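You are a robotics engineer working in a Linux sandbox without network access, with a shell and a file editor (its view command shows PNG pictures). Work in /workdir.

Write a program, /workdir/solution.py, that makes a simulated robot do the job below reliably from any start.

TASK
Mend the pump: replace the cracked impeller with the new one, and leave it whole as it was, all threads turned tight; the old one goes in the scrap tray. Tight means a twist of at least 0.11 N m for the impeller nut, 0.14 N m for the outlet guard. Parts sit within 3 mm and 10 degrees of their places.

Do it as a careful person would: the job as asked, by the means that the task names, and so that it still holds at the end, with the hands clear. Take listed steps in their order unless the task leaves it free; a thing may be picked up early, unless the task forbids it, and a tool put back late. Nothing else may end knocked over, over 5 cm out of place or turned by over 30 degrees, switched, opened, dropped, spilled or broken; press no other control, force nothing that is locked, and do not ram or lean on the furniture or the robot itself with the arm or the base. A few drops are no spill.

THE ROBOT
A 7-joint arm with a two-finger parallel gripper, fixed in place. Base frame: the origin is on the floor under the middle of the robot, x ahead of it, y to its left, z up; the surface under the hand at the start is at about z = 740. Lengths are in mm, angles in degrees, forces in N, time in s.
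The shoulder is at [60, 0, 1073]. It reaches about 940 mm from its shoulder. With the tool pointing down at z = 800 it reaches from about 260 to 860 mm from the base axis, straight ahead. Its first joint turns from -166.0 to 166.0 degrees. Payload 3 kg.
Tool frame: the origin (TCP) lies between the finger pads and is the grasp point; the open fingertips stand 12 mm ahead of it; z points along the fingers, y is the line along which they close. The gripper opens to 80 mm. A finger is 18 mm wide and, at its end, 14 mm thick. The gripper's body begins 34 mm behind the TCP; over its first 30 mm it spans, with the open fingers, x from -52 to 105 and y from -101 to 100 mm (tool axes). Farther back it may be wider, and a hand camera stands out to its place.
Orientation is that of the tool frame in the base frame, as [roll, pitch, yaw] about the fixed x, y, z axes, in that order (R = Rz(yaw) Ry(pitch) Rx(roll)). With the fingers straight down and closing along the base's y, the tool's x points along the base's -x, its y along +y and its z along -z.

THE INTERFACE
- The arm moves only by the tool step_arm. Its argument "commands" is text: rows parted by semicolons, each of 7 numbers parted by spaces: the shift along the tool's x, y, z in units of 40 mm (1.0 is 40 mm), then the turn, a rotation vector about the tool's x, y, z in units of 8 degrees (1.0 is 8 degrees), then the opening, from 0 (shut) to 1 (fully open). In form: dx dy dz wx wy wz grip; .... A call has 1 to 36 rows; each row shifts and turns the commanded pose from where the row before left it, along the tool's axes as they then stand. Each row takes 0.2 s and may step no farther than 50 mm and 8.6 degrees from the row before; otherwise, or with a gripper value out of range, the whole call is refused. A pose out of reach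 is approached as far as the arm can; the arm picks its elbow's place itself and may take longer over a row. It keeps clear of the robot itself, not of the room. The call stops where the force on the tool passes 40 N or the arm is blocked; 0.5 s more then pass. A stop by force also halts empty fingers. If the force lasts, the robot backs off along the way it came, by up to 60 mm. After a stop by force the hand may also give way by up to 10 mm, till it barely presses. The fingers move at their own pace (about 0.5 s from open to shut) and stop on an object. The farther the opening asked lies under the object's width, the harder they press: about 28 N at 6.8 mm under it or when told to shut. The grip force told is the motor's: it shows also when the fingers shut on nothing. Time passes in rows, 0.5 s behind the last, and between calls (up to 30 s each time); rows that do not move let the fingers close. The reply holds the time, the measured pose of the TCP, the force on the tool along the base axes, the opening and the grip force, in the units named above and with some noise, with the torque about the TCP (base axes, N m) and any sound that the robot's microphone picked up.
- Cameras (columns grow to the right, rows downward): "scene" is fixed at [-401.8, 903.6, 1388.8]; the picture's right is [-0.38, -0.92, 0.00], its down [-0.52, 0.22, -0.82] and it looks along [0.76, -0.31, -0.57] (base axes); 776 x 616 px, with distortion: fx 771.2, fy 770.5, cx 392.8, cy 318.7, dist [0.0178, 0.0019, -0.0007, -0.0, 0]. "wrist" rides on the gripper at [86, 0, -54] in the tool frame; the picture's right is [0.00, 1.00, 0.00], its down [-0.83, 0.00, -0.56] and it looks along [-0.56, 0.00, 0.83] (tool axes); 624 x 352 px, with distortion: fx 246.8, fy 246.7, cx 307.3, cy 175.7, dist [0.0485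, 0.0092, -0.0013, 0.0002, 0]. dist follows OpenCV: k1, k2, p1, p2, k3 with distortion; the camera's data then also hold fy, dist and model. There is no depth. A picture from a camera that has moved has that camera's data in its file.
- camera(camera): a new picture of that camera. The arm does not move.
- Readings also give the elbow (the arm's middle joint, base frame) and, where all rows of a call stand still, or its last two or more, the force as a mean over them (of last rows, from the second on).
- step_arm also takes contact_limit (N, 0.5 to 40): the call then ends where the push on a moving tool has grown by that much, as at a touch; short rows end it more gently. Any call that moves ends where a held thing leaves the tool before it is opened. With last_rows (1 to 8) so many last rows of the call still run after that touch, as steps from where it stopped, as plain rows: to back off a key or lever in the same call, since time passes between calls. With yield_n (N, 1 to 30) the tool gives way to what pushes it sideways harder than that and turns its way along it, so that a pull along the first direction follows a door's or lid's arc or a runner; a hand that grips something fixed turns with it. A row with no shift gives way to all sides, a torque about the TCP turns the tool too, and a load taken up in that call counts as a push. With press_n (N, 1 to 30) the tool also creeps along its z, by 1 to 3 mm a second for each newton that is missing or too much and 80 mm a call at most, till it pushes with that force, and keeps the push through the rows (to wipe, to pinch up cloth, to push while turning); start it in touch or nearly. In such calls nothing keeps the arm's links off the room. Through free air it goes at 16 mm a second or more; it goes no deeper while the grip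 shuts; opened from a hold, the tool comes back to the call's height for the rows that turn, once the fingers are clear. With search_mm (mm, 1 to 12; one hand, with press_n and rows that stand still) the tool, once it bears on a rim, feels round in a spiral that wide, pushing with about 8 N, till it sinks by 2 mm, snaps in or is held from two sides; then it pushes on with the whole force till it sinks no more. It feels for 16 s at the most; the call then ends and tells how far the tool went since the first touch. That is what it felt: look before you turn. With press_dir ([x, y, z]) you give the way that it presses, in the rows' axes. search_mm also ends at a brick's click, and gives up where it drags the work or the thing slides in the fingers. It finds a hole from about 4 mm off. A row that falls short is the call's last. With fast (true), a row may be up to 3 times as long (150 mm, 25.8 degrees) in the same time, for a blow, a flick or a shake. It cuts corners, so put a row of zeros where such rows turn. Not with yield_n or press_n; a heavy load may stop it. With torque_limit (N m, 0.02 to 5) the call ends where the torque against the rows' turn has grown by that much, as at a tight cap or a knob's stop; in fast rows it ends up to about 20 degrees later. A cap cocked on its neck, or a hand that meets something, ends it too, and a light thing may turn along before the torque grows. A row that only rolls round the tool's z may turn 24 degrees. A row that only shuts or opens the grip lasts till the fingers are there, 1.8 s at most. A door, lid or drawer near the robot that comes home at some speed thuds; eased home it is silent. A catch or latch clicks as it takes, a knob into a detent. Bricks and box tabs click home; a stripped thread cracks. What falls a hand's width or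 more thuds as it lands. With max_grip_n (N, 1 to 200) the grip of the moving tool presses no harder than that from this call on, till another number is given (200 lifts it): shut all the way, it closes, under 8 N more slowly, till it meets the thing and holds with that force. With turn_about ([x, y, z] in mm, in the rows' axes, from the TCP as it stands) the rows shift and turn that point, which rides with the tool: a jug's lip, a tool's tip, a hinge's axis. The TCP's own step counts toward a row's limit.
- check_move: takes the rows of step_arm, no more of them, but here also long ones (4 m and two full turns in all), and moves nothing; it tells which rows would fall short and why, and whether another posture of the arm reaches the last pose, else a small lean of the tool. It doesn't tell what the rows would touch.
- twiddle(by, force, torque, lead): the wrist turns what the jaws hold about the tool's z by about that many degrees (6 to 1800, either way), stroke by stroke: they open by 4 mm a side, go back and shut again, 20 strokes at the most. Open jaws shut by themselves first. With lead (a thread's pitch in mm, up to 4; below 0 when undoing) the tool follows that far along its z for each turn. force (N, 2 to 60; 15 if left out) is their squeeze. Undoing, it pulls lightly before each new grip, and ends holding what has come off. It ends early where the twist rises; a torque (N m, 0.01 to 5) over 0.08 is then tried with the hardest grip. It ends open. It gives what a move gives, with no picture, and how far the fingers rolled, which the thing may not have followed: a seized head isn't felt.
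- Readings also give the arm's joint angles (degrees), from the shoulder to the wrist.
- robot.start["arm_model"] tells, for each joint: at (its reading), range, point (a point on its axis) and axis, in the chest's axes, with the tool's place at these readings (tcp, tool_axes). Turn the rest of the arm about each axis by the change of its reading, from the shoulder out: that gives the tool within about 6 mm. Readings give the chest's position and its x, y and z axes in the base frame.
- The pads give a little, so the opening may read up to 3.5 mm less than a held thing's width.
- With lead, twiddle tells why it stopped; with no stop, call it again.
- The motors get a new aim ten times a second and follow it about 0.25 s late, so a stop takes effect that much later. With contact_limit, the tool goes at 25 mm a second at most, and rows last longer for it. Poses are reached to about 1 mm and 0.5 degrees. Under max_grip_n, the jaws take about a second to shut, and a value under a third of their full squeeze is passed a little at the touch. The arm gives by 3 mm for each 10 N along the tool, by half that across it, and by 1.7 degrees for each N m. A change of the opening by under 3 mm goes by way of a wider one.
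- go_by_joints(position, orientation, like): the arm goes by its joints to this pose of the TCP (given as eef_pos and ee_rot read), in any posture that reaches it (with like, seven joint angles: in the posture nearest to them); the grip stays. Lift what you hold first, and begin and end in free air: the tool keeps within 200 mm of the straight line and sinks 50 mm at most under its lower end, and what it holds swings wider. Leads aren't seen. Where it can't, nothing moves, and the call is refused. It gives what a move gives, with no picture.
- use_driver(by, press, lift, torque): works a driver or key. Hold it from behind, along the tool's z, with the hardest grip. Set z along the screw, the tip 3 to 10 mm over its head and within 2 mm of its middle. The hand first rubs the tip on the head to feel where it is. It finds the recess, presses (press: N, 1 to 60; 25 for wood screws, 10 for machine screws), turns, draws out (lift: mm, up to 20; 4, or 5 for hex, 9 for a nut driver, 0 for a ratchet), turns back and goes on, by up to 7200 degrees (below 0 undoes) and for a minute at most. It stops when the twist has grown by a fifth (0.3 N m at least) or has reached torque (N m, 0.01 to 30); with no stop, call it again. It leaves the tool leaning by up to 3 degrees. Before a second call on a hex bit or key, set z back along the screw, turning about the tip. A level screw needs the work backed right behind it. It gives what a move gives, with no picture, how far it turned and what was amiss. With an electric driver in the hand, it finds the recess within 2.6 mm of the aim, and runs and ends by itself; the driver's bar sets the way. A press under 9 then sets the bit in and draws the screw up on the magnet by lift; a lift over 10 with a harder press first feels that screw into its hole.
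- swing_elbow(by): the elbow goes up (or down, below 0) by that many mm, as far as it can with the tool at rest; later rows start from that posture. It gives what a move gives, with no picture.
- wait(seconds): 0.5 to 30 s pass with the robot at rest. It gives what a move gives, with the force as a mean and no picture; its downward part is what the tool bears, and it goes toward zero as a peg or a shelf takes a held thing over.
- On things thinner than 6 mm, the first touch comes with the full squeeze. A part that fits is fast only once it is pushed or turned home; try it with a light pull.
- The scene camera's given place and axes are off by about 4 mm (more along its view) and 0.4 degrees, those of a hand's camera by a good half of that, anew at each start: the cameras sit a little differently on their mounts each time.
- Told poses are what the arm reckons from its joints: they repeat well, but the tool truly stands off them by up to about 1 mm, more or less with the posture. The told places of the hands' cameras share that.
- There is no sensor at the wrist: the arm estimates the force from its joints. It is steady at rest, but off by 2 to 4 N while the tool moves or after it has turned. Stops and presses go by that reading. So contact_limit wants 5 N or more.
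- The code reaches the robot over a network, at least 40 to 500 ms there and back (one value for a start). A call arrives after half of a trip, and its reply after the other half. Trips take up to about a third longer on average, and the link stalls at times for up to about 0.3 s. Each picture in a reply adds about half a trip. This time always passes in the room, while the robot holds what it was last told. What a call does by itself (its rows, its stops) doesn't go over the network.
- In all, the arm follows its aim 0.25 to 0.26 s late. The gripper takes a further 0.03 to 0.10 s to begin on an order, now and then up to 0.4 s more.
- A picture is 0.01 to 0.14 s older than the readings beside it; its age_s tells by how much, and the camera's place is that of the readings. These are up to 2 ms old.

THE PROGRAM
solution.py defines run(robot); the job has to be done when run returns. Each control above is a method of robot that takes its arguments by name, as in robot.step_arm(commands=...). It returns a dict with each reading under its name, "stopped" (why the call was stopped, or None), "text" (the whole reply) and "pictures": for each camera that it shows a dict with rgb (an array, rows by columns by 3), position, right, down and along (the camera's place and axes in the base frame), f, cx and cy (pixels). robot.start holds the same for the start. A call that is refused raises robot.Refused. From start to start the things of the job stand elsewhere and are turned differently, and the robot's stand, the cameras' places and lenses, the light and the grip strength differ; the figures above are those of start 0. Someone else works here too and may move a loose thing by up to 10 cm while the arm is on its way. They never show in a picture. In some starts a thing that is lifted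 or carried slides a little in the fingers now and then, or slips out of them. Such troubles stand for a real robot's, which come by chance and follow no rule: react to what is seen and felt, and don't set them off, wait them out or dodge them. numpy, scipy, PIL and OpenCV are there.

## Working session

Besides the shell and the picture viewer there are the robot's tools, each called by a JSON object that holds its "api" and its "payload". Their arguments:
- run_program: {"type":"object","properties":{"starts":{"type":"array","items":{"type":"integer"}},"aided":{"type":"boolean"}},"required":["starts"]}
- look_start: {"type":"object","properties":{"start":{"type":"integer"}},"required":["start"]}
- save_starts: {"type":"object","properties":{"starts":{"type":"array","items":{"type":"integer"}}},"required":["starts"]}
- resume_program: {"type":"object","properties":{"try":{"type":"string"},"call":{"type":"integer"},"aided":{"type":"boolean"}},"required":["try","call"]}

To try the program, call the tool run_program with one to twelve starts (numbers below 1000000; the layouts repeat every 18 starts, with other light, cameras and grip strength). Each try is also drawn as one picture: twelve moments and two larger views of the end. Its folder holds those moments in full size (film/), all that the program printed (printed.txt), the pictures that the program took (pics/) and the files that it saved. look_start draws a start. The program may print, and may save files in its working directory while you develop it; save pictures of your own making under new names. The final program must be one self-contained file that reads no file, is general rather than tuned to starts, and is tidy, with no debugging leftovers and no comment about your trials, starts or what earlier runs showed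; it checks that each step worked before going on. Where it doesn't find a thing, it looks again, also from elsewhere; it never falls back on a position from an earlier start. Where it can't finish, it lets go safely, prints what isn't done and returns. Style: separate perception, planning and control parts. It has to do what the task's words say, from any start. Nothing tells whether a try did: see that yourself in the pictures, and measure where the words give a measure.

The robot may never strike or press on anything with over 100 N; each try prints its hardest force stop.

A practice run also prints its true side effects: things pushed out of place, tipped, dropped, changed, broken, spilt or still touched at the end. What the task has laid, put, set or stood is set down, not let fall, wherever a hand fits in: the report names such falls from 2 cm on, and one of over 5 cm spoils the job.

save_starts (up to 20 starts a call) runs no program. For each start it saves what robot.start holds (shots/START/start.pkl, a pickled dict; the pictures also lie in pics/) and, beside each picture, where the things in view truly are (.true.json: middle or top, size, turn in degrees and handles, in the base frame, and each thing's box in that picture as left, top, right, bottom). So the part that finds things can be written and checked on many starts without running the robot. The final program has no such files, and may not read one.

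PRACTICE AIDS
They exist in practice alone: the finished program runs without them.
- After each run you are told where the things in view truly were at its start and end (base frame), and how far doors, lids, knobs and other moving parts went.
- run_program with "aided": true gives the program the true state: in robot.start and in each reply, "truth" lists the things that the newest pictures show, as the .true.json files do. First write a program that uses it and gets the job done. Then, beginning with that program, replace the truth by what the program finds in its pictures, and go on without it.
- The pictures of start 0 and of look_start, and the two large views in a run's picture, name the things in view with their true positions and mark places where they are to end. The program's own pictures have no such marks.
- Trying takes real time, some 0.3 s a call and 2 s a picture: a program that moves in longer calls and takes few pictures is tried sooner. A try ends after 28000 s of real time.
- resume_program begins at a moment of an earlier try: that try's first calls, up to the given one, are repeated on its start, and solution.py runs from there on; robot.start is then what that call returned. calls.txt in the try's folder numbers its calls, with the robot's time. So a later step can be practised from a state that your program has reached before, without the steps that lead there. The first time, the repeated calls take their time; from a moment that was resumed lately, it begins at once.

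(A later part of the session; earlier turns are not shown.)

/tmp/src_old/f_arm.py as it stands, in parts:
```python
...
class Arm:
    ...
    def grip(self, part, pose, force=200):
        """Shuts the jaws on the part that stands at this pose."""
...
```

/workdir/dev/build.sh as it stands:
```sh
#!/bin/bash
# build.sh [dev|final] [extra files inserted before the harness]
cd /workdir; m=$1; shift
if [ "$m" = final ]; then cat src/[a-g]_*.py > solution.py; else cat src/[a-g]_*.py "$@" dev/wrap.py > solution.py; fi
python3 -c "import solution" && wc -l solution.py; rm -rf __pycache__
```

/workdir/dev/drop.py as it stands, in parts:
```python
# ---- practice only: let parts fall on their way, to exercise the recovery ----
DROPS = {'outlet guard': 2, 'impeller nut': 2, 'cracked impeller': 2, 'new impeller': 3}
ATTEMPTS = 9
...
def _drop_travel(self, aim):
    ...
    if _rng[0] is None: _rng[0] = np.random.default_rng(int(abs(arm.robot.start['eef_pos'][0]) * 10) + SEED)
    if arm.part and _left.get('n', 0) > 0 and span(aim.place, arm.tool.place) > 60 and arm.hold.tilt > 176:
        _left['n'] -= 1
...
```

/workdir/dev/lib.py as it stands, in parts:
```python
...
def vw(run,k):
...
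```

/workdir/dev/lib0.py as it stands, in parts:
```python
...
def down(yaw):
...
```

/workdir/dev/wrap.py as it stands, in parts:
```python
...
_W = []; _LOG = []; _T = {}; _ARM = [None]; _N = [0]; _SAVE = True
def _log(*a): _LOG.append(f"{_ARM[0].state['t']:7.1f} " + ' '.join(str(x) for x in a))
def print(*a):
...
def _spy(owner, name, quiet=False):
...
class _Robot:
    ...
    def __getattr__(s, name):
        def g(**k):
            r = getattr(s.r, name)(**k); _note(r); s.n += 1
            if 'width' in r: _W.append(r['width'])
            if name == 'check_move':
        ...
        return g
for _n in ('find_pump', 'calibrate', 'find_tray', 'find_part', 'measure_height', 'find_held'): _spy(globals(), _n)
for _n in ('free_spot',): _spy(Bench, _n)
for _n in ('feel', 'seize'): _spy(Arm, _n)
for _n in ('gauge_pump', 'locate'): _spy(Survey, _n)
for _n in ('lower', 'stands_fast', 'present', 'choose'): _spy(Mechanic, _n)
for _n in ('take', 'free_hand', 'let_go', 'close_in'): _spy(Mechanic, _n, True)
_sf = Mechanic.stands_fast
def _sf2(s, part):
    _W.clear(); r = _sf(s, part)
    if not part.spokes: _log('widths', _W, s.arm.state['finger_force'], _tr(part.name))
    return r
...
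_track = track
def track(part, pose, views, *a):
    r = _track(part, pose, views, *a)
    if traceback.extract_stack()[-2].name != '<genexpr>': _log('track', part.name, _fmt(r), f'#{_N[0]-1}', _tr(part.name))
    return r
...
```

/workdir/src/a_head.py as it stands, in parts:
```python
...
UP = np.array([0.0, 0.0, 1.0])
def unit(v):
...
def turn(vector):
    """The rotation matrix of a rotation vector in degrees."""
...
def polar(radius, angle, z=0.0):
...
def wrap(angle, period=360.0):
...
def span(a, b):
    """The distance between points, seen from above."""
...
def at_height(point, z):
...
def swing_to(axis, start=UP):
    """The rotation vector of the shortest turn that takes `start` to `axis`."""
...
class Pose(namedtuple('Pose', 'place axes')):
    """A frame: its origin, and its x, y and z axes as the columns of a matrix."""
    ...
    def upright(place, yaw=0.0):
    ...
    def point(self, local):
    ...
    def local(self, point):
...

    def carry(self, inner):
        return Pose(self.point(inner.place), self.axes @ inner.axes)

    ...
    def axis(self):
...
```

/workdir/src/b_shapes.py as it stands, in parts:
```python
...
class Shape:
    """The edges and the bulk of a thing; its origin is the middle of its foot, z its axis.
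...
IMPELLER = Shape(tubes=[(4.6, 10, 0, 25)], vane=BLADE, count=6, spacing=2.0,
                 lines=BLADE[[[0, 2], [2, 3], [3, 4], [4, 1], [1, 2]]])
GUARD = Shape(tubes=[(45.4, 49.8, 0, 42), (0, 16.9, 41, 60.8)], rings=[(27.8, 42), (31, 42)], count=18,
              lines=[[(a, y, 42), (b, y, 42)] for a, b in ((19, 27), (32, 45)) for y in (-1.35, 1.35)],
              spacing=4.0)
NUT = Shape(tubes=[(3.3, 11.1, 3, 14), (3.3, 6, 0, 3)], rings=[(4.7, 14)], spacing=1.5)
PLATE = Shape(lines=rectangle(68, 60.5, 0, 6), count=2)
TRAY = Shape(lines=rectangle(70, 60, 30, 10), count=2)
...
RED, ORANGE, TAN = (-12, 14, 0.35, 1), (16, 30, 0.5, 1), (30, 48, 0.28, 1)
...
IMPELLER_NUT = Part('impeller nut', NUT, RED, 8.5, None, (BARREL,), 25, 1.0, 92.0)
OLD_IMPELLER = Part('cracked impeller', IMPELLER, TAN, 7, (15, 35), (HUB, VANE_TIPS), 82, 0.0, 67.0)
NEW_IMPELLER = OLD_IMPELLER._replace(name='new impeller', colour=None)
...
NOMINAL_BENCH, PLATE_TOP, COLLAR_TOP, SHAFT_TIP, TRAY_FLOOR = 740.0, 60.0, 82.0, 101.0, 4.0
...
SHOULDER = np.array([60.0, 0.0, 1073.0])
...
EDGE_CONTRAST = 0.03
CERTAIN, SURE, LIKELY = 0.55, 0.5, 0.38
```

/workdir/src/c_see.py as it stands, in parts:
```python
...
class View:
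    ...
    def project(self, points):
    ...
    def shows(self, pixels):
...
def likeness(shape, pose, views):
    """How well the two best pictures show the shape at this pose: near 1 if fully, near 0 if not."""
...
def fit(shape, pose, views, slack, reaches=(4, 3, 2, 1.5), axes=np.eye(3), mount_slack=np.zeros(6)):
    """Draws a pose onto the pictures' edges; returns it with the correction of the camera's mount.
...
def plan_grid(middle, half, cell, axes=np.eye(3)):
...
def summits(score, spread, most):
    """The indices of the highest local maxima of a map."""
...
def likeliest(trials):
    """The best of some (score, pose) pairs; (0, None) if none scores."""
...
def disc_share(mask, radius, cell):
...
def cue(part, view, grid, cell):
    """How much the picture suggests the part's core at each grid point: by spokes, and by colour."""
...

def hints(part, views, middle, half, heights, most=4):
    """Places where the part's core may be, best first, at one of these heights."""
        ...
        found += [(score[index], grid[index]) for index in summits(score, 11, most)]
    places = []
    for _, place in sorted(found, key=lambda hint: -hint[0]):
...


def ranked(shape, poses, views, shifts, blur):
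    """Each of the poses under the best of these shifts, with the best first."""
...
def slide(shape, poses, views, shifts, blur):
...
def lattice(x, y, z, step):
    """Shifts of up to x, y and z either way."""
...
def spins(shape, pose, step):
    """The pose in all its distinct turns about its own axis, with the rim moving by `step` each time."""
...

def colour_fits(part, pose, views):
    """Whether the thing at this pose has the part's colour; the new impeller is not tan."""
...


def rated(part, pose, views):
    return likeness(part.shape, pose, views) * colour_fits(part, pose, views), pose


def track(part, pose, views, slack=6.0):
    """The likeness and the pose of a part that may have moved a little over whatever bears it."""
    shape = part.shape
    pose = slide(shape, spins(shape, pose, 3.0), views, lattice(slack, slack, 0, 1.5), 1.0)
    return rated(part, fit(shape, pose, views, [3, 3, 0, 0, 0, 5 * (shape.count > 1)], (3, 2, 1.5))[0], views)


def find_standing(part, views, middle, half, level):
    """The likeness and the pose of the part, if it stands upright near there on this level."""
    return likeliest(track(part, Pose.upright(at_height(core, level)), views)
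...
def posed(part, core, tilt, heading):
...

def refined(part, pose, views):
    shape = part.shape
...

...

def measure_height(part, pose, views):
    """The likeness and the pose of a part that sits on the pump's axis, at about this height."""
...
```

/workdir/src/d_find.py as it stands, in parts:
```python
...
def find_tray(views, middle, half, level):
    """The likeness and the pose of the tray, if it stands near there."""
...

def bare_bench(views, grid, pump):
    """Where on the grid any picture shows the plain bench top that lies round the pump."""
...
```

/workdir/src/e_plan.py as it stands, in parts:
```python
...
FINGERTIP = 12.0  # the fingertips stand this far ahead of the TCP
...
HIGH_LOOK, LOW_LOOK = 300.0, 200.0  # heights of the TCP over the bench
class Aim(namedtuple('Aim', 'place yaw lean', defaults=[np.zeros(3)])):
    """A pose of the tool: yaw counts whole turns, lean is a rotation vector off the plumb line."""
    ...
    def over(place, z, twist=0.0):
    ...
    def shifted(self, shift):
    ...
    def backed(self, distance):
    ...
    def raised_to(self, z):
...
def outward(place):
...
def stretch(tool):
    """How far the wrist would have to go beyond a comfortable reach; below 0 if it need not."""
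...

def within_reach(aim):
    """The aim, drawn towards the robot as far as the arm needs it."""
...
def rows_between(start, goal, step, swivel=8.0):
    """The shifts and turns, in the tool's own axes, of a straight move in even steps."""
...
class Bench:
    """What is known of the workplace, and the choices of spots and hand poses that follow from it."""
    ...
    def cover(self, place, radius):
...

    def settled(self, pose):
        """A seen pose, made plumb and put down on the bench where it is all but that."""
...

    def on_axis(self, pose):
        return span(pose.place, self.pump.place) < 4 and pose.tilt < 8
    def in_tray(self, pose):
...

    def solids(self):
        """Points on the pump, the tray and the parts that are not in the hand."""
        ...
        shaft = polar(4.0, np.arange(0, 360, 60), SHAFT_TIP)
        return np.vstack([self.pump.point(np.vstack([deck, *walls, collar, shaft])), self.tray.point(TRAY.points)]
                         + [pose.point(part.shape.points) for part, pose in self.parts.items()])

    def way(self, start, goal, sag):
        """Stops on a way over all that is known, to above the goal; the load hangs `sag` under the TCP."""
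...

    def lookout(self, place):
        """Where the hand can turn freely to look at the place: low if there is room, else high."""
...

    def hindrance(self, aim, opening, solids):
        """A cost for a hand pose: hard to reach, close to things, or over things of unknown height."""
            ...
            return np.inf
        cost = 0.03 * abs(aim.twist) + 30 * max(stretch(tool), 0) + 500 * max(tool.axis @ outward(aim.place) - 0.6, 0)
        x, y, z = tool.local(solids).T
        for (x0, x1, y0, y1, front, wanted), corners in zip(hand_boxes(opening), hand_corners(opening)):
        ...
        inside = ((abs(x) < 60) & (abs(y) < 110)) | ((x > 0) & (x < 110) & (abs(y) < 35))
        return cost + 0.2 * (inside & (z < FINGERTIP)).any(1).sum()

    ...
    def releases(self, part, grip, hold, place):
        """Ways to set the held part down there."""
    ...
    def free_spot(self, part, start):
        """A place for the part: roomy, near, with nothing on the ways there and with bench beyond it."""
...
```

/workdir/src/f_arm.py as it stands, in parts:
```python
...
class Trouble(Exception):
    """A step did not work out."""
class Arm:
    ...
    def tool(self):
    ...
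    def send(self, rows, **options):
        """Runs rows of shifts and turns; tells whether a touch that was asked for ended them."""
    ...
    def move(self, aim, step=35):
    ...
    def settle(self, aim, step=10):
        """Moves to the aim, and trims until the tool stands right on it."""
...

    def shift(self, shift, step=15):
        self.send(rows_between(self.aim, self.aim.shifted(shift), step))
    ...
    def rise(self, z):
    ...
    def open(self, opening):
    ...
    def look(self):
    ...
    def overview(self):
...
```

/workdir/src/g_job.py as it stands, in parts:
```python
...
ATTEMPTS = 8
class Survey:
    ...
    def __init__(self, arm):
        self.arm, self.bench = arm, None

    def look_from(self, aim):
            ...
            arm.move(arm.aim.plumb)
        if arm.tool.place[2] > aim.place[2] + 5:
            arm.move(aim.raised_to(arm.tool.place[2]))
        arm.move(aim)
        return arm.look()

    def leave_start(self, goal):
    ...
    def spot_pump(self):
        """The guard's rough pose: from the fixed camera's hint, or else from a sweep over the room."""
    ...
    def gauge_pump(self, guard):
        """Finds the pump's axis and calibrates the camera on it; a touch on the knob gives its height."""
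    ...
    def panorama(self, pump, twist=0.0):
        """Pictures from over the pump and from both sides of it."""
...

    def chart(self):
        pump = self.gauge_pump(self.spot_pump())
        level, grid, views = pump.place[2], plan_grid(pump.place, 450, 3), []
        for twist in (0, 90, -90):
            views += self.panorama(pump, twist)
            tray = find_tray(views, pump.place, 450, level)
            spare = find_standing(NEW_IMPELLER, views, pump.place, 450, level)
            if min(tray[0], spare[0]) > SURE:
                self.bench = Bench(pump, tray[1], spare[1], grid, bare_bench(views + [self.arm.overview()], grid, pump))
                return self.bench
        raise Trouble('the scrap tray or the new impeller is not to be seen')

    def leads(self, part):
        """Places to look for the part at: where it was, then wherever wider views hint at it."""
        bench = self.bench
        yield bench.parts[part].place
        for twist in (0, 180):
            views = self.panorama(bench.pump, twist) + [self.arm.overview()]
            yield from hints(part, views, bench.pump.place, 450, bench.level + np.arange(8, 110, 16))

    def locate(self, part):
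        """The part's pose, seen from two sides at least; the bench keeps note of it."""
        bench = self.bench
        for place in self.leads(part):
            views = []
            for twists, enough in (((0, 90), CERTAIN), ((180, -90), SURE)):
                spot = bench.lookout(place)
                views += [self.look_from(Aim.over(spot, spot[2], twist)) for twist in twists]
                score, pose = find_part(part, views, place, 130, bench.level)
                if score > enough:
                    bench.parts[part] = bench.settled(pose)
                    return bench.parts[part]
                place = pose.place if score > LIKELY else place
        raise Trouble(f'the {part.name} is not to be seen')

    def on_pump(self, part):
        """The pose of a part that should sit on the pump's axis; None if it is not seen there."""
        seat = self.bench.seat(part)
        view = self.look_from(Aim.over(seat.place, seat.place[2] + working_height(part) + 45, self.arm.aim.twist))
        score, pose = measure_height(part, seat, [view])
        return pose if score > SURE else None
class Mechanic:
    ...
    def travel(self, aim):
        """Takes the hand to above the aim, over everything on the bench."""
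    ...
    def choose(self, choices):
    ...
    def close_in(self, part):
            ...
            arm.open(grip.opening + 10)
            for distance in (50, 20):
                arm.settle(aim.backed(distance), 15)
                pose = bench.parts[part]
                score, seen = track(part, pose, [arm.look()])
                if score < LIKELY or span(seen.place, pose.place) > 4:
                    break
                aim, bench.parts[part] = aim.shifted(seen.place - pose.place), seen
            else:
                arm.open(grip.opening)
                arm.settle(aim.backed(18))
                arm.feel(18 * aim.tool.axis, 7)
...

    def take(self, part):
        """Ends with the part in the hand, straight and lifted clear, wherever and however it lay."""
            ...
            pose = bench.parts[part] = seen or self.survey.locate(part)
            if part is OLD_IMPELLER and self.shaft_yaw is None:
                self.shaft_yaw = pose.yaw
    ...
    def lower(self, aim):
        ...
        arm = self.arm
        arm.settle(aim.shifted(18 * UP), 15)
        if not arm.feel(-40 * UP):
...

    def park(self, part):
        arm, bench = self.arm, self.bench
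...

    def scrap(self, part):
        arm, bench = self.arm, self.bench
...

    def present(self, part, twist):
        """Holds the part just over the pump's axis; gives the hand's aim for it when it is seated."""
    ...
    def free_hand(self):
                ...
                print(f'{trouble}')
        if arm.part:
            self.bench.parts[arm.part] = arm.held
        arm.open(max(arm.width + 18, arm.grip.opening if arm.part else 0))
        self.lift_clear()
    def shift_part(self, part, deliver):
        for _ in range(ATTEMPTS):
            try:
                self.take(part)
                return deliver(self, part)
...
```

```bash
cd /workdir; python3 - <<'EOF'
p='src/b_shapes.py'; s=open(p).read()
s=s.replace("NUT = Shape(tubes=[(3.3, 11.1, 3, 14), (3.3, 6, 0, 3)], rings=[(4.7, 14)], spacing=1.5)","NUT = Shape(tubes=[(0, 11.1, 3, 14), (0, 7.1, 0, 3)], rings=itertools.product((3.4, 4.8), (0, 14)), spacing=1.5)")
s=s.replace("CERTAIN, SURE, LIKELY = 0.55, 0.5, 0.38","SURE, LIKELY = 0.52, 0.38")
open(p,'w').write(s)

p='src/c_see.py'; s=open(p).read()
a=s.index('def colour_fits'); b=s.index('def track(')
s=s[:a]+'''def rated(part, pose, views):
    """The likeness, lessened if the thing lacks the part's colour, and the pose. The new impeller is not tan."""
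    score = likeness(part.shape, pose, views)
    if part.shape is GUARD:
        return score, pose
    radii, heights = ([20.0, 28.0], [7.0]) if part.shape is IMPELLER else ([10.0], [4.0, 8.5, 13.0])
    skin = pose.point(polar(np.c_[radii], np.arange(0, 360, 60), np.c_[heights]))
    tinted, shown = np.sum([view.tinted(skin, part.colour or TAN) for view in views], (0, 2, 3))
    share = tinted / max(shown, 1)
    return score * min(1.0, (share if part.colour else 1 - share) / 0.7) ** 2, pose


'''+s[b:]
a=s.index('def refined'); b=s.index('def measure_height')
s=s[:a]+'''def refined(part, pose, views, ground):
    """Fits a rough pose to the pictures; what all but lies flat, or on the ground, is made to."""
    shape, spin = part.shape, 5 * (part.shape.count > 1)
    pose = slide(shape, spins(shape, pose, 3.0), views, lattice(4, 4, 8, 2.0), 1.0)
    pose, _ = fit(shape, pose, views, [3, 3, 4, 12, 12, 8], (5, 4, 4, 3, 3, 2, 1.5))
    if abs(pose.axis[2]) > 0.99:
        pose = Pose(pose.place, turn(swing_to(UP * np.sign(pose.axis[2]), pose.axis)) @ pose.axes)
    gap = pose.point(shape.points)[:, 2].min() - ground
    pose = Pose(pose.place - UP * gap * (gap < 7), pose.axes)
    return rated(part, fit(shape, pose, views, [2, 2, 0, 0, 0, spin], (2, 1.5))[0], views)


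def find_lying(part, views, core, ground):
    """The likeness and the pose of the part about there, however it lies."""
    shape, reach = part.shape, 0.2 * part.shape.radius + 4
    flat = [slide(shape, spins(shape, posed(part, core, tilt, 0), 5.0), views, lattice(3, 3, shape.radius, 3.0), 1.5)
            for tilt in (0, 180)]
    tumbled = [posed(part, core, tilt, heading) for tilt in range(18, 180, 18)
               for heading in np.linspace(0, 360, round(20 * np.sin(np.radians(tilt))), endpoint=False)]
    tumbled = [spun for pose in tumbled for spun in spins(shape, pose, 10.0 if shape is IMPELLER else 99.0)]
    tumbled = ranked(shape, tumbled, views, lattice(reach, reach, reach, reach / 2), 2.0)
    _, best = likeliest(refined(part, pose, views, ground) for pose in flat + tumbled[:8])
    if best is None:
        return 0.0, None
    reversed_ = best.carry(Pose(UP * 2 * part.core, turn([180, 0, 0])))
    return likeliest(refined(part, pose, views, ground) for pose in (best, reversed_))


'''+s[b:]
open(p,'w').write(s)

p='src/d_find.py'; s=open(p).read()
s=s.replace('''def bare_bench(''','''def track_tray(view, tray):
    tray, _ = fit(TRAY, tray, [view], [4, 4, 0, 0, 0, 4], (5, 4, 3, 2))
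    return likeness(TRAY, tray, [view]), tray


def bare_bench(''')
open(p,'w').write(s)

p='src/e_plan.py'; s=open(p).read()
a=s.index('    def settled'); b=s.index('    def on_axis')
s=s[:a]+'''    def ground(self, place):
        """The height of the bench there, or of the tray's floor."""
        return self.level + TRAY_FLOOR * np.all(abs(self.tray.local(place)[:2]) < [66, 56])

'''+s[b:]
a=s.index('    def lookout'); b=s.index('    def hindrance')
s=s[:a]+'''    def lookout(self, place, height):
        """A place near this one where the hand can turn freely: at that height if there is room, else higher."""
        spots = place + lattice(80, 80, 0, 10.0)
        spots = spots[span(spots[:, None], self.strange[0]).min(1, initial=np.inf) > 105]
        if not len(spots):
            return at_height(place, self.level + HIGH_LOOK)
        spot, solids = spots[span(spots, place).argmin()], self.solids()
        tops = solids[:, 2] + np.select([span(solids, spot) < 80, span(solids, spot) < 135], [28, -15], -np.inf)
        return at_height(spot, tops.max(initial=height))

'''+s[b:]
s=s.replace('''        cost = 0.03 * abs(aim.twist) + 30 * max(stretch(tool), 0) + 500 * max(tool.axis @ outward(aim.place) - 0.6, 0)
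''','''        cost = 0.03 * abs(aim.twist) + 30 * max(stretch(tool), 0) + 800 * max(back_bend(tool), 0)
''')
s=s.replace('''def within_reach(''','''def back_bend(tool):
    """How much farther the fingers would point away from the robot than the wrist easily bends."""
    return tool.axis @ outward(tool.place) - (span(tool.place, SHOULDER) - 200) / 830


def within_reach(''')
s=s.replace("return cost + 0.2 * (inside & (z < FINGERTIP)).any(1).sum()","return cost + 0.1 * np.sum(inside & (z < FINGERTIP))")
open(p,'w').write(s)

p='src/f_arm.py'; s=open(p).read()
s=s.replace('''    def shift(self''','''    def descend(self, aim):
        """Comes down to the aim among things, slowly enough to stop at any that is in the way."""
        if self.send(rows_between(self.aim, aim, 20), contact_limit=12):
            raise Trouble("something is in the hand's way")
        self.settle(aim)

    def shift(self''')
open(p,'w').write(s)

p='src/g_job.py'; s=open(p).read()
a=s.index('    def leads('); b=s.index('    def on_pump')
s=s[:a]+'''    def look_round(self, place, height, twists):
        spot = self.bench.lookout(place, height)
        return [self.look_from(Aim.over(spot, spot[2], twist)) for twist in twists]

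    def leads(self, part, last, views):
        """Places to look for the part at: near its last one, then wherever wider views hint at it."""
        bench = self.bench
        heights = bench.level + np.arange(5, 125, 9.0)
        yield from hints(part, views, last, 130, heights, 1)
        views = views + self.look_round(last, bench.level + LOW_LOOK, (180, -90))
        yield from hints(part, views, last, 250, heights, 2)
        for twist in (0, 180):
            views = self.panorama(bench.pump, twist) + [self.arm.overview()]
            yield from hints(part, views, bench.pump.place, 450, heights[::2], 4)

    def examine(self, part, lead):
        """The likeness and the pose of what lies at a lead, from close by and from three sides."""
        views = self.look_round(lead, lead[2] + 1.4 * part.shape.radius + 45, (-60, 60, 180))
        cores = hints(part, views, lead, 25, lead[2] + np.arange(-60, 61, 6.0), 1) or [lead]
        return find_lying(part, views, cores[0], self.bench.ground(cores[0]))

    def locate(self, part):
        """The part's pose, seen from two sides at least; the bench keeps note of it."""
        bench, last, tried = self.bench, self.bench.parts[part], []
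        views = self.look_round(last.place, bench.level + LOW_LOOK, (0, 90))
        score, pose = track(part, Pose.upright(at_height(last.place, bench.ground(last.place))), views, 9)
        if last.tilt > 25 or last.place[2] > pose.place[2] + 15 or score < SURE + 0.05:
            del bench.parts[part]
            score = 0.0
            for lead in self.leads(part, last.place, views):
                if all(span(lead, other) > 20 for other in tried):
                    tried.append(lead)
                    score, pose = self.examine(part, lead)
                    if score > SURE:
                        break
        bench.parts[part] = pose if score > SURE else last
        if score <= SURE:
            raise Trouble(f'the {part.name} is not to be seen')
        return pose

    def sees_tray(self):
        """Tells whether the hand's camera shows the tray in its place; if not, finds the tray anew."""
        bench = self.bench
        if track_tray(self.arm.look(), bench.tray)[0] > SURE + 0.05:
            return True
        score, tray = find_tray(self.panorama(bench.pump), bench.pump.place, 450, bench.level)
        if score < SURE:
            raise Trouble('the scrap tray is not to be seen')
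        bench.tray = tray
        return False

'''+s[b:]
a=s.index('    def scrap('); b=s.index('    def present')
s=s[:a]+'''    def carry(self, place):
        """Takes the held part to above that place; gives the hand's aim for setting it down."""
        arm = self.arm
        aim, _ = self.choose(self.bench.releases(arm.part, arm.grip, arm.hold, place))
        self.travel(aim)
        return aim

    def park(self, part):
        for _ in range(3):
            spot = self.bench.free_spot(part, self.arm.tool.place)
            if self.lower(self.carry(spot)) < 13:
                return self.let_go()
            self.bench.cover(spot, part.shape.radius)
        raise Trouble(f'there is no room for the {part.name}')

    def scrap(self, part):
        bench, survey = self.bench, self.survey
        aim = self.carry(bench.tray.place + UP * TRAY_FLOOR)
        if not survey.sees_tray():
            aim = self.carry(bench.tray.place + UP * TRAY_FLOOR)
        if self.lower(aim) > 13:
            raise Trouble(f'the {part.name} does not go into the tray')
        self.let_go()
        pose = survey.locate(part)
        survey.sees_tray()
        if not bench.in_tray(pose):
            raise Trouble(f'the {part.name} is not in the tray')

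'''+s[b:]
a=s.index('    def park('); b=s.index('    def carry')
s=s[:a]+s[b:]
s=s.replace("arm.settle(aim.shifted(18 * UP), 15)","arm.descend(aim.shifted(18 * UP))")
old=s[s.index("            for distance in (50, 20):"):s.index("            else:\n                arm.open(grip.opening)")]
new='''            for distance in (50, 20):
                arm.descend(aim.backed(distance))
                pose, view = bench.parts[part], arm.look()
                score, seen = track(part, pose, [view])
                shift, ray = seen.place - pose.place, unit(pose.place - view.camera.place)
                shift -= aim.leaning * ray * (ray @ shift)
                if score < LIKELY or np.linalg.norm(shift) > 4:
                    break
                aim, bench.parts[part] = aim.shifted(shift), Pose(pose.place + shift, seen.axes)
'''
s=s.replace(old,new)
open(p,'w').write(s)
p='dev/wrap.py'; s=open(p).read()
s=s.replace("'find_part'","'find_lying', 'track_tray'").replace("('gauge_pump', 'locate')","('gauge_pump', 'locate')").replace("for _n in ('take',","_spy(Survey, 'examine', True)\nfor _n in ('take',")
open(p,'w').write(s)
EOF
cat > dev/test_nut.py <<'EOF'
import sys; sys.path.insert(0,'/workdir/dev')
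from lib import *
N='impeller nut'
for run,ks in [('031_start4',k) for k in ((30,31),(32,33),(34,35),(36,39,62),(64,65),(66,67),(68,69),(71,72),(80,81),(86,87))]+[('031_start8',(32,33)),('031_start8',(37,38,45)),('031_start0',(54,55)),('031_start0',(56,57,62)),('031_start0',(107,108))]:
    V=[vw(run,k) for k in ks]; t=V[-1].truth[N]; c=np.array(t['centre']); t0=time.time()
    H=hints(IMPELLER_NUT,V,c+[8,5,0],25,c[2]+np.arange(-60,61,6.),1); s,p=find_lying(IMPELLER_NUT,V,H[0],740.)
    print(run,ks,t['tilt'],'hint',H[0]-c,round(s,2),round(p.tilt),p.point(7*UP)-c,round(time.time()-t0,1))
V=[vw('031_start0',k) for k in (115,116,117,118)]; print('plug',find_lying(IMPELLER_NUT,V,np.array([555,336,749.]),740.)[0])
EOF
python3 dev/test_nut.py
```

```text
031_start4 (30, 31) 0 hint [0. 1. 6.] 0.87 0 [0.25 0.71 0.  ] 0.9
031_start4 (32, 33) 0 hint [0. 1. 6.] 0.89 9 [-0.23  0.71  1.  ] 0.8
031_start4 (34, 35) 180 hint [0. 1. 0.] 0.86 0 [-0.29  0.15  0.  ] 0.9
031_start4 (36, 39, 62) 180 hint [ 0. -1. -6.] 0.73 180 [-0.72  0.22  0.  ] 1.4
031_start4 (64, 65) 90 hint [0. 3. 0.] 0.56 23 [-0.6   0.79 -1.81] 0.9
031_start4 (66, 67) 90 hint [0. 1. 0.] 0.58 91 [-0.25  0.41  0.2 ] 0.9
031_start4 (68, 69) 90 hint [0. 1. 6.] 0.77 91 [1.06 3.09 0.26] 0.9
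031_start4 (71, 72) 90 hint [0. 3. 0.] 0.42 15 [ 1.06  3.39 -2.44] 1.2
031_start4 (80, 81) 90 hint [0. 1. 6.] 0.75 91 [1.35 2.57 0.23] 1.1
031_start4 (86, 87) 90 hint [2. 1. 6.] 0.74 89 [ 0.36 -0.06  0.14] 1.9
031_start8 (32, 33) 0 hint [ 0. -1.  6.] 0.85 0 [0.22 0.08 0.  ] 0.9
031_start8 (37, 38, 45) 0 hint [ 28. -31.  18.] 0.6 0 [ 39.61 -37.53   0.  ] 1.3
031_start0 (54, 55) 90 hint [-2.  1.  6.] 0.34 15 [-3.85  1.54 -2.38] 1.0
031_start0 (56, 57, 62) 90 hint [-2. -1.  6.] 0.71 92 [-1.96  0.48  0.31] 1.6
031_start0 (107, 108) 90 hint [-2.  1.  0.] 0.45 49 [-4.47  1.95 -0.02] 1.7
plug 0.7293695036294474
```

```bash
cd /workdir; python3 - <<'EOF'
p='src/c_see.py'; s=open(p).read()
a=s.index('def hints('); b=s.index('    places = []')
s=s[:a]+'''def evidence(part, views, grid, cell):
    seen = sum(disc_share(view.shows(view.project(grid)), part.shape.radius, cell) for view in views)
    return sum(cue(part, view, grid, cell) for view in views) / np.maximum(seen, min(1.8, 0.6 * len(views)))


def hints(part, views, middle, half, heights, most=4, earlier=()):
    """Places where the part's core may be, best first; what the earlier pictures show does not count."""
    cell, radius, found = 3.0 if part.shape is IMPELLER else 2.0, part.shape.radius, []
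    for z in heights:
        grid = plan_grid(at_height(middle, z), half + radius, cell)
        score = evidence(part, views, grid, cell)
        if earlier:
            score -= 3 * ndimage.maximum_filter(evidence(part, earlier, grid, cell), 7)
        found += [(score[index], grid[index]) for index in summits(score, 11, most)]
'''+s[b:]
open(p,'w').write(s)

p='src/g_job.py'; s=open(p).read()
s=s.replace("self.arm, self.bench = arm, None","self.arm, self.bench, self.first_views = arm, None, []")
a=s.index('    def chart('); b=s.index('    def sees_tray')
s=s[:a]+'''    def chart(self):
        pump = self.gauge_pump(self.spot_pump())
        level, grid, views = pump.place[2], plan_grid(pump.place, 450, 3), self.first_views
        for twist in (0, 90, -90):
            views += self.panorama(pump, twist)
            tray = find_tray(views, pump.place, 450, level)
            spare = find_standing(NEW_IMPELLER, views, pump.place, 450, level)
            if min(tray[0], spare[0]) > SURE:
                bare = bare_bench(views + [self.arm.overview()], grid, pump)
                self.bench = Bench(pump, tray[1], spare[1], grid, bare)
                return
        raise Trouble('the scrap tray or the new impeller is not to be seen')

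    def look_round(self, place, height, twists):
        spot = self.bench.lookout(place, height)
        return [self.look_from(Aim.over(spot, spot[2], twist)) for twist in twists]

    def confirm(self, part):
        """The pose of a part that was left standing upright; None if it is not seen there."""
        bench, place = self.bench, self.bench.parts[part].place
        views = self.look_round(place, bench.level + LOW_LOOK, (0, 90))
        score, pose = track(part, Pose.upright(at_height(place, bench.ground(place))), views, 9)
        return pose if score > SURE else None

    def leads(self, part, last):
        """Places to look for the part at: near its last one, then wherever wider views hint at it."""
        bench, views = self.bench, []
        heights, earlier = bench.level + np.arange(5, 125, 9.0), () if part.spokes else self.first_views
        for twists, half, most in (((0, 90), 130, 1), ((180, -90), 250, 2)):
            views += self.look_round(last, bench.level + LOW_LOOK, twists)
            yield from hints(part, views, last, half, heights, most, earlier)
        for twist in (0, 180):
            views = self.panorama(bench.pump, twist) + [self.arm.overview()]
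            yield from hints(part, views, bench.pump.place, 450, heights[::2], 4, earlier)

    def examine(self, part, lead):
        """The likeness and the pose of what lies at a lead, from close by and from three sides."""
        views = self.look_round(lead, lead[2] + 1.4 * part.shape.radius + 45, (-60, 60, 180))
        core, *_ = hints(part, views, lead, 25, lead[2] + np.arange(-60, 61, 6.0), 1) or [lead]
        return find_lying(part, views, core, self.bench.ground(core))

    def locate(self, part):
        """The part's pose, wherever and however it lies; the bench keeps note of it."""
        last, tried = self.bench.parts[part].place, []
        for lead in self.leads(part, last):
            if all(span(lead, other) > 15 for other in tried):
                tried.append(lead)
                score, pose = self.examine(part, lead)
                if score > SURE:
                    self.bench.parts[part] = pose
                    return pose
        raise Trouble(f'the {part.name} is not to be seen')

'''+s[b:]
old=s[s.index("    def take("):s.index("            if part is OLD_IMPELLER and")]
new='''    def take(self, part, undisturbed):
        """Ends with the part in the hand, straight and lifted clear, wherever and however it lay."""
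        arm, bench, survey = self.arm, self.bench, self.survey
        for attempt in range(6):
            if bench.on_axis(bench.parts[part]):
                seen = survey.on_pump(part)
            else:
                seen = undisturbed and not attempt and survey.confirm(part)
            pose = bench.parts[part] = seen or survey.locate(part)
'''
s=s.replace(old,new)
s=s.replace("        pose = survey.locate(part)\n        survey.sees_tray()\n        if not bench.in_tray(pose):","        bench.parts[part] = survey.confirm(part) or survey.locate(part)\n        survey.sees_tray()\n        if not bench.in_tray(bench.parts[part]):")
s=s.replace("""        for _ in range(ATTEMPTS):
            try:
                self.take(part)""","""        for attempt in range(ATTEMPTS):
            try:
                self.take(part, undisturbed=not attempt)""")
s=s.replace("""        if arm.part:
            self.bench.parts[arm.part] = arm.held
""","""        if arm.part:
            self.bench.parts[arm.part] = arm.held
""")
open(p,'w').write(s)
p='dev/wrap.py'; s=open(p).read()
s=s.replace("('gauge_pump', 'locate')","('gauge_pump', 'locate', 'confirm')").replace("if traceback.extract_stack()[-2].name != '<genexpr>'","if traceback.extract_stack()[-2].name == 'close_in'")
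open(p,'w').write(s)
EOF
cat > dev/test_hint.py <<'EOF'
import sys; sys.path.insert(0,'/workdir/dev')
from lib import *
r='031_start0'; F=[vw(r,k) for k in (8,9,10)]; V=[vw(r,k) for k in (111,112,113,114)]; print([v.size for v in V],[v.tool.place for v in F]); t0=time.time()
print(hints(IMPELLER_NUT,V,np.array([290,643,740.]),450,740+np.arange(5,125,18.),4),time.time()-t0)
print(hints(IMPELLER_NUT,V,np.array([290,643,740.]),450,740+np.arange(5,125,18.),4,F),time.time()-t0)
EOF
python3 dev/test_hint.py
```

```text
[array([624, 352]), array([624, 352]), array([624, 352]), array([776, 616])] [array([ 401.6,  419.9, 1040.1]), array([ 259.9,  559.7, 1039.6]), array([ 115.8,  696.5, 1040.3])]
[array([560., 337., 745.]), array([134., 755., 763.]), array([130., 763., 745.]), array([546., 337., 763.])] 1.2597815990447998
[array([134., 755., 763.]), array([130., 763., 745.]), array([510., 369., 781.]), array([484., 383., 799.])] 3.528648853302002
```

```bash
cd /workdir; python3 - <<'EOF'
p='src/e_plan.py'; s=open(p).read()
s=s.replace("def solids(self):","def solids(self, without=None):")
s=s.replace('''        return np.vstack([self.pump.point(np.vstack([deck, *walls, collar, shaft])), self.tray.point(TRAY.points)]
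                         + [pose.point(part.shape.points) for part, pose in self.parts.items()])
''','''        parts = [pose.point(part.shape.points) for part, pose in self.parts.items() if part is not without]
        return np.vstack([self.pump.point(np.vstack([deck, *walls, collar, shaft])), self.tray.point(TRAY.points),
                          *parts])
''')
s=s.replace('''    def lookout(self, place, height):
        """A place near this one where the hand can turn freely: at that height if there is room, else higher."""''','''    def lookout(self, part, place, height):
        """Where the hand can turn freely to look for the part there: at that height, or as near as may be."""''')
s=s.replace("spots[span(spots, place).argmin()], self.solids()","spots[span(spots, place).argmin()], self.solids(part)")
open(p,'w').write(s)
p='src/g_job.py'; s=open(p).read()
s=s.replace('''    def look_round(self, place, height, twists):
        spot = self.bench.lookout(place, height)
''','''    def look_round(self, part, place, height, twists):
        spot = self.bench.lookout(part, place, height)
        self.arm.rise(self.bench.level + LOW_LOOK)
''').replace("self.look_round(place,","self.look_round(part, place,").replace("self.look_round(last,","self.look_round(part, last,").replace("self.look_round(lead,","self.look_round(part, lead,")
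s=s.replace('''        if arm.tool.place[2] > aim.place[2] + 5:
            arm.move(aim.raised_to(arm.tool.place[2]))
        arm.move(aim)
        return arm.look()''','''        arm.move(aim.raised_to(arm.tool.place[2]))
        if arm.tool.place[2] > aim.place[2] + 3:
            arm.descend(aim)
        return arm.look()''')
open(p,'w').write(s)
EOF
dev/build.sh dev
```

```text
1506 solution.py
```

{"api": "run_program", "payload": {"starts": [4,8,0], "aided": true}}

```text
start 4: the program ran to its end; ended at 740 s after 495 calls; force stops 0; side effects: none; picture: runs/032_start4/film.png
truly, at the start (base frame, mm): new impeller middle [300.0, 536.0, 752.0], turned 163.0 degrees; impeller nut middle [219.0, 643.0, 839.0], turned -45.0 degrees; outlet guard middle [219.0, 643.0, 840.0], turned -45.0 degrees; cracked impeller middle [219.0, 643.0, 819.0], turned -45.0 degrees; scrap tray top [43.0, 708.0, 744.0], turned -13.0 degrees
truly, at the end (base frame, mm): new impeller middle [219.0, 644.0, 819.0], turned 134.0 degrees; impeller nut middle [219.0, 643.0, 839.0], turned 68.0 degrees; outlet guard middle [219.0, 643.0, 840.0], turned -14.0 degrees; cracked impeller middle [43.0, 709.0, 756.0], turned -40.0 degrees; scrap tray top [43.0, 708.0, 744.0], turned -13.0 degrees; scrap tray middle [43.0, 708.0, 755.0], turned -13.0 degrees; pump unit leaflet middle [425.0, 886.0, 873.0], turned -44.0 degrees
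737 The pump is mended.

start 8: the program ran to its end; ended at 824 s after 507 calls; force stops 0; side effects: none; picture: runs/032_start8/film.png
truly, at the start (base frame, mm): new impeller middle [378.0, 500.0, 752.0], turned 100.0 degrees; impeller nut middle [254.0, 608.0, 839.0], turned -45.0 degrees; outlet guard middle [254.0, 608.0, 840.0], turned -45.0 degrees; cracked impeller middle [254.0, 608.0, 819.0], turned -45.0 degrees; scrap tray top [113.0, 819.0, 744.0], turned -6.0 degrees
truly, at the end (base frame, mm): new impeller middle [255.0, 608.0, 819.0], turned 75.0 degrees; impeller nut middle [254.0, 608.0, 839.0], turned 64.0 degrees; outlet guard middle [254.0, 608.0, 840.0], turned -48.0 degrees; cracked impeller middle [113.0, 817.0, 756.0], turned -30.0 degrees; scrap tray top [113.0, 819.0, 744.0], turned -6.0 degrees; pump unit leaflet middle [476.0, 805.0, 873.0], turned -49.0 degrees; scrap tray middle [113.0, 819.0, 755.0], turned -6.0 degrees; yellow plug middle [555.0, 334.0, 747.0], turned 17.0 degrees
822 The pump is mended.

start 0: the program ran to its end; ended at 852 s after 601 calls; force stops 0; side effects: none; picture: runs/032_start0/film.png
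truly, at the start (base frame, mm): new impeller middle [458.0, 517.0, 752.0], turned -13.0 degrees; impeller nut middle [290.0, 643.0, 839.0], turned -45.0 degrees; outlet guard middle [290.0, 643.0, 840.0], turned -45.0 degrees; cracked impeller middle [290.0, 643.0, 819.0], turned -45.0 degrees; scrap tray top [159.0, 834.0, 744.0], turned -44.0 degrees; blue plug middle [493.0, 272.0, 747.0], turned 17.0 degrees; green plug middle [526.0, 304.0, 747.0], turned 17.0 degrees; red plug middle [558.0, 337.0, 747.0], turned 17.0 degrees; yellow plug middle [591.0, 369.0, 747.0], turned 17.0 degrees
truly, at the end (base frame, mm): new impeller middle [290.0, 644.0, 819.0], turned 15.0 degrees; impeller nut middle [290.0, 643.0, 839.0], turned 101.0 degrees; outlet guard middle [290.0, 643.0, 840.0], turned -20.0 degrees; cracked impeller middle [159.0, 834.0, 756.0], turned -51.0 degrees; scrap tray top [159.0, 834.0, 744.0], turned -44.0 degrees; pump unit leaflet middle [487.0, 783.0, 873.0], turned -51.0 degrees; scrap tray middle [159.0, 834.0, 755.0], turned -44.0 degrees
660 the outlet guard slipped out of the fingers
714 the outlet guard slipped out of the fingers
850 The pump is mended.
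```

```bash
cd /workdir/runs; for r in 032_start4 032_start8 032_start0; do echo $r; grep -h "widths" $r/log.txt | cut -c1-130; done; grep -n "" 032_start0/log.txt | cut -c1-190 | tail -62
```

```text
032_start4
  457.9 widths [22.1, 22.1, 22.1, 22.1, 22.1, 22.1] 20.6 TRUE [219.0, 643.0] [837.0, 851.0] yaw 130.0 tilt 0
  480.0 widths [22.5, 22.4, 22.4, 22.4, 22.4, 22.4] 21.2 TRUE [219.0, 643.0] [836.0, 850.0] yaw -151.0 tilt 0
  501.4 widths [23.0, 23.0, 23.0, 23.0, 23.0, 23.0] 20.6 TRUE [219.0, 643.0] [835.0, 849.0] yaw -72.0 tilt 0
  519.6 widths [22.9, 22.9, 22.9, 22.9, 22.9, 22.9] 20.9 TRUE [219.0, 643.0] [835.0, 849.0] yaw 9.0 tilt 0
  540.1 widths [22.2, 22.2, 22.2, 22.2, 22.2, 22.2] 20.7 TRUE [219.0, 643.0] [834.0, 848.0] yaw 94.0 tilt 0
  562.7 widths [22.4, 22.4, 22.4, 22.4, 22.4, 22.4] 20.9 TRUE [219.0, 643.0] [833.0, 847.0] yaw 172.0 tilt 0
  584.8 widths [23.0, 23.0, 23.0, 23.0, 23.0, 23.0] 20.9 TRUE [219.0, 643.0] [832.0, 846.0] yaw -109.0 tilt 0
  603.0 widths [23.0, 22.8, 22.4, 22.1, 22.5, 22.9] 20.9 TRUE [219.0, 643.0] [832.0, 846.0] yaw 71.0 tilt 0
  620.6 widths [23.0, 22.9, 22.5, 22.1, 22.4, 22.8] 21.4 TRUE [219.0, 643.0] [832.0, 846.0] yaw 68.0 tilt 0
032_start8
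  514.0 widths [22.1, 22.1, 22.1, 22.1, 22.1, 22.1] 22.4 TRUE [254.0, 608.0] [837.0, 851.0] yaw 127.0 tilt 0
  533.9 widths [22.6, 22.6, 22.6, 22.6, 22.6, 22.6] 24.8 TRUE [254.0, 608.0] [836.0, 850.0] yaw -154.0 tilt 0
  553.5 widths [23.0, 23.0, 23.0, 23.0, 23.0, 23.0] 21.7 TRUE [254.0, 608.0] [835.0, 849.0] yaw -74.0 tilt 0
  576.9 widths [22.9, 22.9, 22.9, 22.9, 22.9, 22.9] 22.0 TRUE [254.0, 608.0] [835.0, 849.0] yaw 8.0 tilt 0
  596.8 widths [22.1, 22.1, 22.1, 22.1, 22.1, 22.1] 22.1 TRUE [254.0, 608.0] [834.0, 848.0] yaw 90.0 tilt 0
  618.0 widths [22.6, 22.6, 22.6, 22.6, 22.6, 22.6] 21.7 TRUE [254.0, 608.0] [833.0, 847.0] yaw 169.0 tilt 0
  642.8 widths [23.0, 23.0, 23.0, 23.0, 23.0, 23.0] 21.7 TRUE [254.0, 608.0] [832.0, 846.0] yaw -111.0 tilt 0
  666.9 widths [22.9, 22.9, 22.6, 22.1, 22.3, 22.7] 23.8 TRUE [254.0, 608.0] [832.0, 846.0] yaw 66.0 tilt 0
  690.3 widths [22.9, 22.9, 22.7, 22.2, 22.1, 22.6] 23.5 TRUE [254.0, 608.0] [832.0, 846.0] yaw 64.0 tilt 0
032_start0
  456.4 widths [22.0, 22.0, 22.0, 22.0, 22.0, 22.0] 27.8 TRUE [290.0, 643.0] [837.0, 851.0] yaw 161.0 tilt 0
  478.0 widths [22.3, 22.3, 22.3, 22.3, 22.3, 22.3] 27.9 TRUE [290.0, 643.0] [836.0, 850.0] yaw -122.0 tilt 0
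  498.8 widths [22.7, 22.7, 22.7, 22.7, 22.7, 22.7] 28.7 TRUE [290.0, 643.0] [835.0, 849.0] yaw -43.0 tilt 0
  519.4 widths [22.7, 22.7, 22.7, 22.7, 22.7, 22.7] 27.7 TRUE [290.0, 643.0] [835.0, 849.0] yaw 39.0 tilt 0
  541.0 widths [22.0, 22.0, 22.0, 22.0, 22.0, 22.0] 27.8 TRUE [290.0, 643.0] [834.0, 848.0] yaw 124.0 tilt 0
  561.6 widths [22.3, 22.3, 22.3, 22.3, 22.3, 22.3] 28.0 TRUE [290.0, 643.0] [833.0, 847.0] yaw -158.0 tilt 0
  583.5 widths [22.7, 22.7, 22.7, 22.7, 22.7, 22.7] 27.9 TRUE [290.0, 643.0] [832.0, 846.0] yaw -78.0 tilt 0
  602.3 widths [23.0, 22.7, 22.0, 22.3, 22.7, 23.0] 28.4 TRUE [290.0, 643.0] [832.0, 846.0] yaw 103.0 tilt 0
  623.1 widths [23.0, 22.7, 22.3, 22.0, 22.3, 22.7] 28.5 TRUE [290.0, 643.0] [832.0, 846.0] yaw 101.0 tilt 0
111:  561.6 widths [22.3, 22.3, 22.3, 22.3, 22.3, 22.3] 28.0 TRUE [290.0, 643.0] [833.0, 847.0] yaw -158.0 tilt 0
112:  571.1 seize impeller nut None #36 1.4s w22.7 z844.7 TRUE [290.0, 643.0] [833.0, 847.0] yaw -158.0 tilt 0
113:  583.5 stands_fast impeller nut False #36 8.1s w22.7 z844.2 TRUE [290.0, 643.0] [832.0, 846.0] yaw -78.0 tilt 0
114:  583.5 widths [22.7, 22.7, 22.7, 22.7, 22.7, 22.7] 27.9 TRUE [290.0, 643.0] [832.0, 846.0] yaw -78.0 tilt 0
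115:  590.6 seize impeller nut None #36 1.3s w23.0 z845.8 TRUE [290.0, 643.0] [832.0, 846.0] yaw -78.0 tilt 0
116:  602.3 stands_fast impeller nut True #36 4.7s w23.0 z845.3 TRUE [290.0, 643.0] [832.0, 846.0] yaw 103.0 tilt 0
117:  602.3 widths [23.0, 22.7, 22.0, 22.3, 22.7, 23.0] 28.4 TRUE [290.0, 643.0] [832.0, 846.0] yaw 103.0 tilt 0
118:  611.5 seize impeller nut None #36 1.4s w22.7 z845.0 TRUE [290.0, 643.0] [832.0, 846.0] yaw 103.0 tilt 0
119:  623.1 stands_fast impeller nut True #36 4.6s w22.7 z845.3 TRUE [290.0, 643.0] [832.0, 846.0] yaw 101.0 tilt 0
120:  623.1 widths [23.0, 22.7, 22.3, 22.0, 22.3, 22.7] 28.5 TRUE [290.0, 643.0] [832.0, 846.0] yaw 101.0 tilt 0
121:  623.1 > let_go
122:  626.9 measure_height impeller nut (0.84 <[289.8 643.5 832.4] tilt 0 yaw 0>) #37 0.0s w40.0 z890.8 TRUE [290.0, 643.0] [832.0, 846.0] yaw 101.0 tilt 0
123:  626.9 > take outlet guard
124:  634.2 confirm outlet guard <[336.7 461.8 740.5] tilt 0 yaw -1> #39 4.2s w40.0 z940.3 TRUE [337.0, 462.0] [740.0, 800.0] yaw -41.0 tilt 0
125:  634.2 > close_in outlet guard
126:  634.2 choose  (<[336.7 461.8 797. ] tw 0 lean 0> grip34) #39 0.3s w40.0 z940.3 
127:  643.4 track outlet guard (0.71 <[336.7 461.3 740.5] tilt 0 yaw -1>) #40 TRUE [337.0, 462.0] [740.0, 800.0] yaw -41.0 tilt 0
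128:  647.8 track outlet guard (0.71 <[336.9 461.2 740.5] tilt 0 yaw -1>) #41 TRUE [337.0, 462.0] [740.0, 800.0] yaw -41.0 tilt 0
129:  652.6 feel  False #41 1.0s w51.8 z797.5 
130:  654.1 seize outlet guard None #41 1.1s w33.8 z797.5 TRUE [337.0, 462.0] [740.0, 801.0] yaw -41.0 tilt 0
131:  658.1 feel  False #41 3.3s w33.8 z828.2 
132:  660.1 PRINT the outlet guard slipped out of the fingers; trying again
133:  660.1 > free_hand
134:  662.1 > take outlet guard
135:  670.4 > examine outlet guard [358.7 455.3 781.5]
136:  682.6 find_lying outlet guard (0.68 <[358.9 455.1 740.5] tilt 0 yaw 17>) #46 4.7s w52.6 z896.2 TRUE [359.0, 455.0] [740.0, 800.0] yaw -42.0 tilt 0
137:  682.6 locate outlet guard <[358.9 455.1 740.5] tilt 0 yaw 17> #46 21.5s w52.6 z896.2 TRUE [359.0, 455.0] [740.0, 800.0] yaw -42.0 tilt 0
138:  682.6 > close_in outlet guard
139:  682.6 choose  (<[358.9 455.1 797. ] tw 1 lean 0> grip34) #46 2.1s w52.6 z896.2 
140:  697.2 track outlet guard (0.71 <[358.3 453.9 740.5] tilt 0 yaw 17>) #47 TRUE [359.0, 455.0] [740.0, 800.0] yaw -42.0 tilt 0
141:  702.4 track outlet guard (0.71 <[358.8 454.8 740.5] tilt 0 yaw 17>) #48 TRUE [359.0, 455.0] [740.0, 800.0] yaw -42.0 tilt 0
142:  707.0 feel  False #48 1.4s w52.6 z796.8 
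143:  708.5 seize outlet guard None #48 1.5s w33.8 z796.8 TRUE [358.0, 456.0] [740.0, 801.0] yaw -42.0 tilt 0
144:  712.5 feel  False #48 3.6s w33.8 z827.2 
145:  714.1 PRINT the outlet guard slipped out of the fingers; trying again
146:  714.1 > free_hand
147:  716.3 > take outlet guard
148:  723.9 > examine outlet guard [348.4 461.  781.5]
149:  736.1 find_lying outlet guard (0.68 <[349.5 460.2 740.5] tilt 0 yaw 17>) #53 4.7s w52.6 z896.8 TRUE [349.0, 460.0] [740.0, 800.0] yaw -43.0 tilt 0
150:  736.1 locate outlet guard <[349.5 460.2 740.5] tilt 0 yaw 17> #53 18.2s w52.6 z896.8 TRUE [349.0, 460.0] [740.0, 800.0] yaw -43.0 tilt 0
151:  736.1 > close_in outlet guard
152:  736.1 choose  (<[349.5 460.2 797. ] tw -1 lean 0> grip34) #53 1.4s w52.6 z896.8 
153:  752.3 track outlet guard (0.58 <[349.4 460.1 740.5] tilt 0 yaw 33>) #54 TRUE [349.0, 460.0] [740.0, 800.0] yaw -43.0 tilt 0
154:  755.1 track outlet guard (0.72 <[349.1 459.9 740.5] tilt 0 yaw 37>) #55 TRUE [349.0, 460.0] [740.0, 800.0] yaw -43.0 tilt 0
155:  763.0 feel  False #55 2.7s w52.6 z797.2 
156:  764.5 seize outlet guard None #55 0.8s w33.8 z797.3 TRUE [349.0, 461.0] [740.0, 801.0] yaw -43.0 tilt 0
157:  768.5 feel  False #55 2.3s w33.8 z827.6 
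158:  770.1 find_held outlet guard (0.69 <[-0.8  0.7 57. ] tilt 179 yaw -89>) #56 0.1s w33.8 z919.0 TRUE [348.0, 460.0] [862.0, 923.0] yaw -43.0 tilt 0
159:  774.9 find_held outlet guard (0.68 <[-1.1 -0.3 61.7] tilt 179 yaw -19>) #57 0.1s w33.5 z919.1 TRUE [287.0, 643.0] [857.0, 919.0] yaw 160.0 tilt 1
160:  779.1 present outlet guard <[290.2 644.6 872.2] tw 191 lean 0> #57 6.8s w33.5 z919.3 TRUE [291.0, 644.0] [857.0, 919.0] yaw 160.0 tilt 1
161:  786.5 feel  True #57 1.3s w33.5 z877.9 
162:  786.5 lower  5.73 #57 3.7s w33.5 z877.9 
163:  795.2 stands_fast outlet guard False #59 1.9s w33.5 z874.9 TRUE [290.0, 643.0] [813.0, 874.0] yaw -94.0 tilt 0
164:  803.4 seize outlet guard None #59 0.5s w34.2 z868.7 TRUE [290.0, 643.0] [813.0, 874.0] yaw -94.0 tilt 0
165:  811.4 stands_fast outlet guard False #61 1.9s w33.8 z866.0 TRUE [290.0, 643.0] [811.0, 871.0] yaw 12.0 tilt 0
166:  821.0 seize outlet guard None #61 0.7s w33.8 z867.5 TRUE [290.0, 643.0] [811.0, 871.0] yaw 19.0 tilt 0
167:  829.0 stands_fast outlet guard True #63 1.9s w34.2 z867.2 TRUE [290.0, 643.0] [810.0, 871.0] yaw -20.0 tilt 0
168:  837.0 seize outlet guard None #63 1.1s w33.8 z866.7 TRUE [290.0, 643.0] [810.0, 871.0] yaw -20.0 tilt 0
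169:  845.6 stands_fast outlet guard True #65 1.8s w33.8 z868.6 TRUE [290.0, 643.0] [810.0, 871.0] yaw -20.0 tilt 0
170:  845.6 > let_go
171:  849.6 measure_height outlet guard (0.71 <[289.8 643.5 810.5] tilt 0 yaw -0>) #66 0.1s w51.8 z912.3 TRUE [290.0, 643.0] [810.0, 871.0] yaw -20.0 tilt 0
172:  849.6 PRINT The pump is mended.
```

```bash
cd /workdir; python3 - <<'EOF'
p='dev/wrap.py'; s=open(p).read()
s=s.replace("if 'width' in r: _W.append(r['width'])","if 'width' in r: _W.append((r['width'], r['wrist_torque'][2]))")
s=s.replace("    if not part.spokes: _log('widths', _W,","    _log('widths', [w for w, _ in _W], [t for _, t in _W],")
open(p,'w').write(s)
p='dev/drop.py'; s=open(p).read()
s=s.replace("DROPS = {'outlet guard': 2, 'impeller nut': 2, 'cracked impeller': 2, 'new impeller': 3}","DROPS = {'outlet guard': 1, 'impeller nut': 1, 'cracked impeller': 1, 'new impeller': 2}")
s=s.replace("and arm.hold.tilt > 176:","and arm.hold.tilt > 176 and arm.grip is arm.part.grips[0]:")
open(p,'w').write(s)
EOF
dev/build.sh dev dev/drop.py
```

```text
1533 solution.py
```

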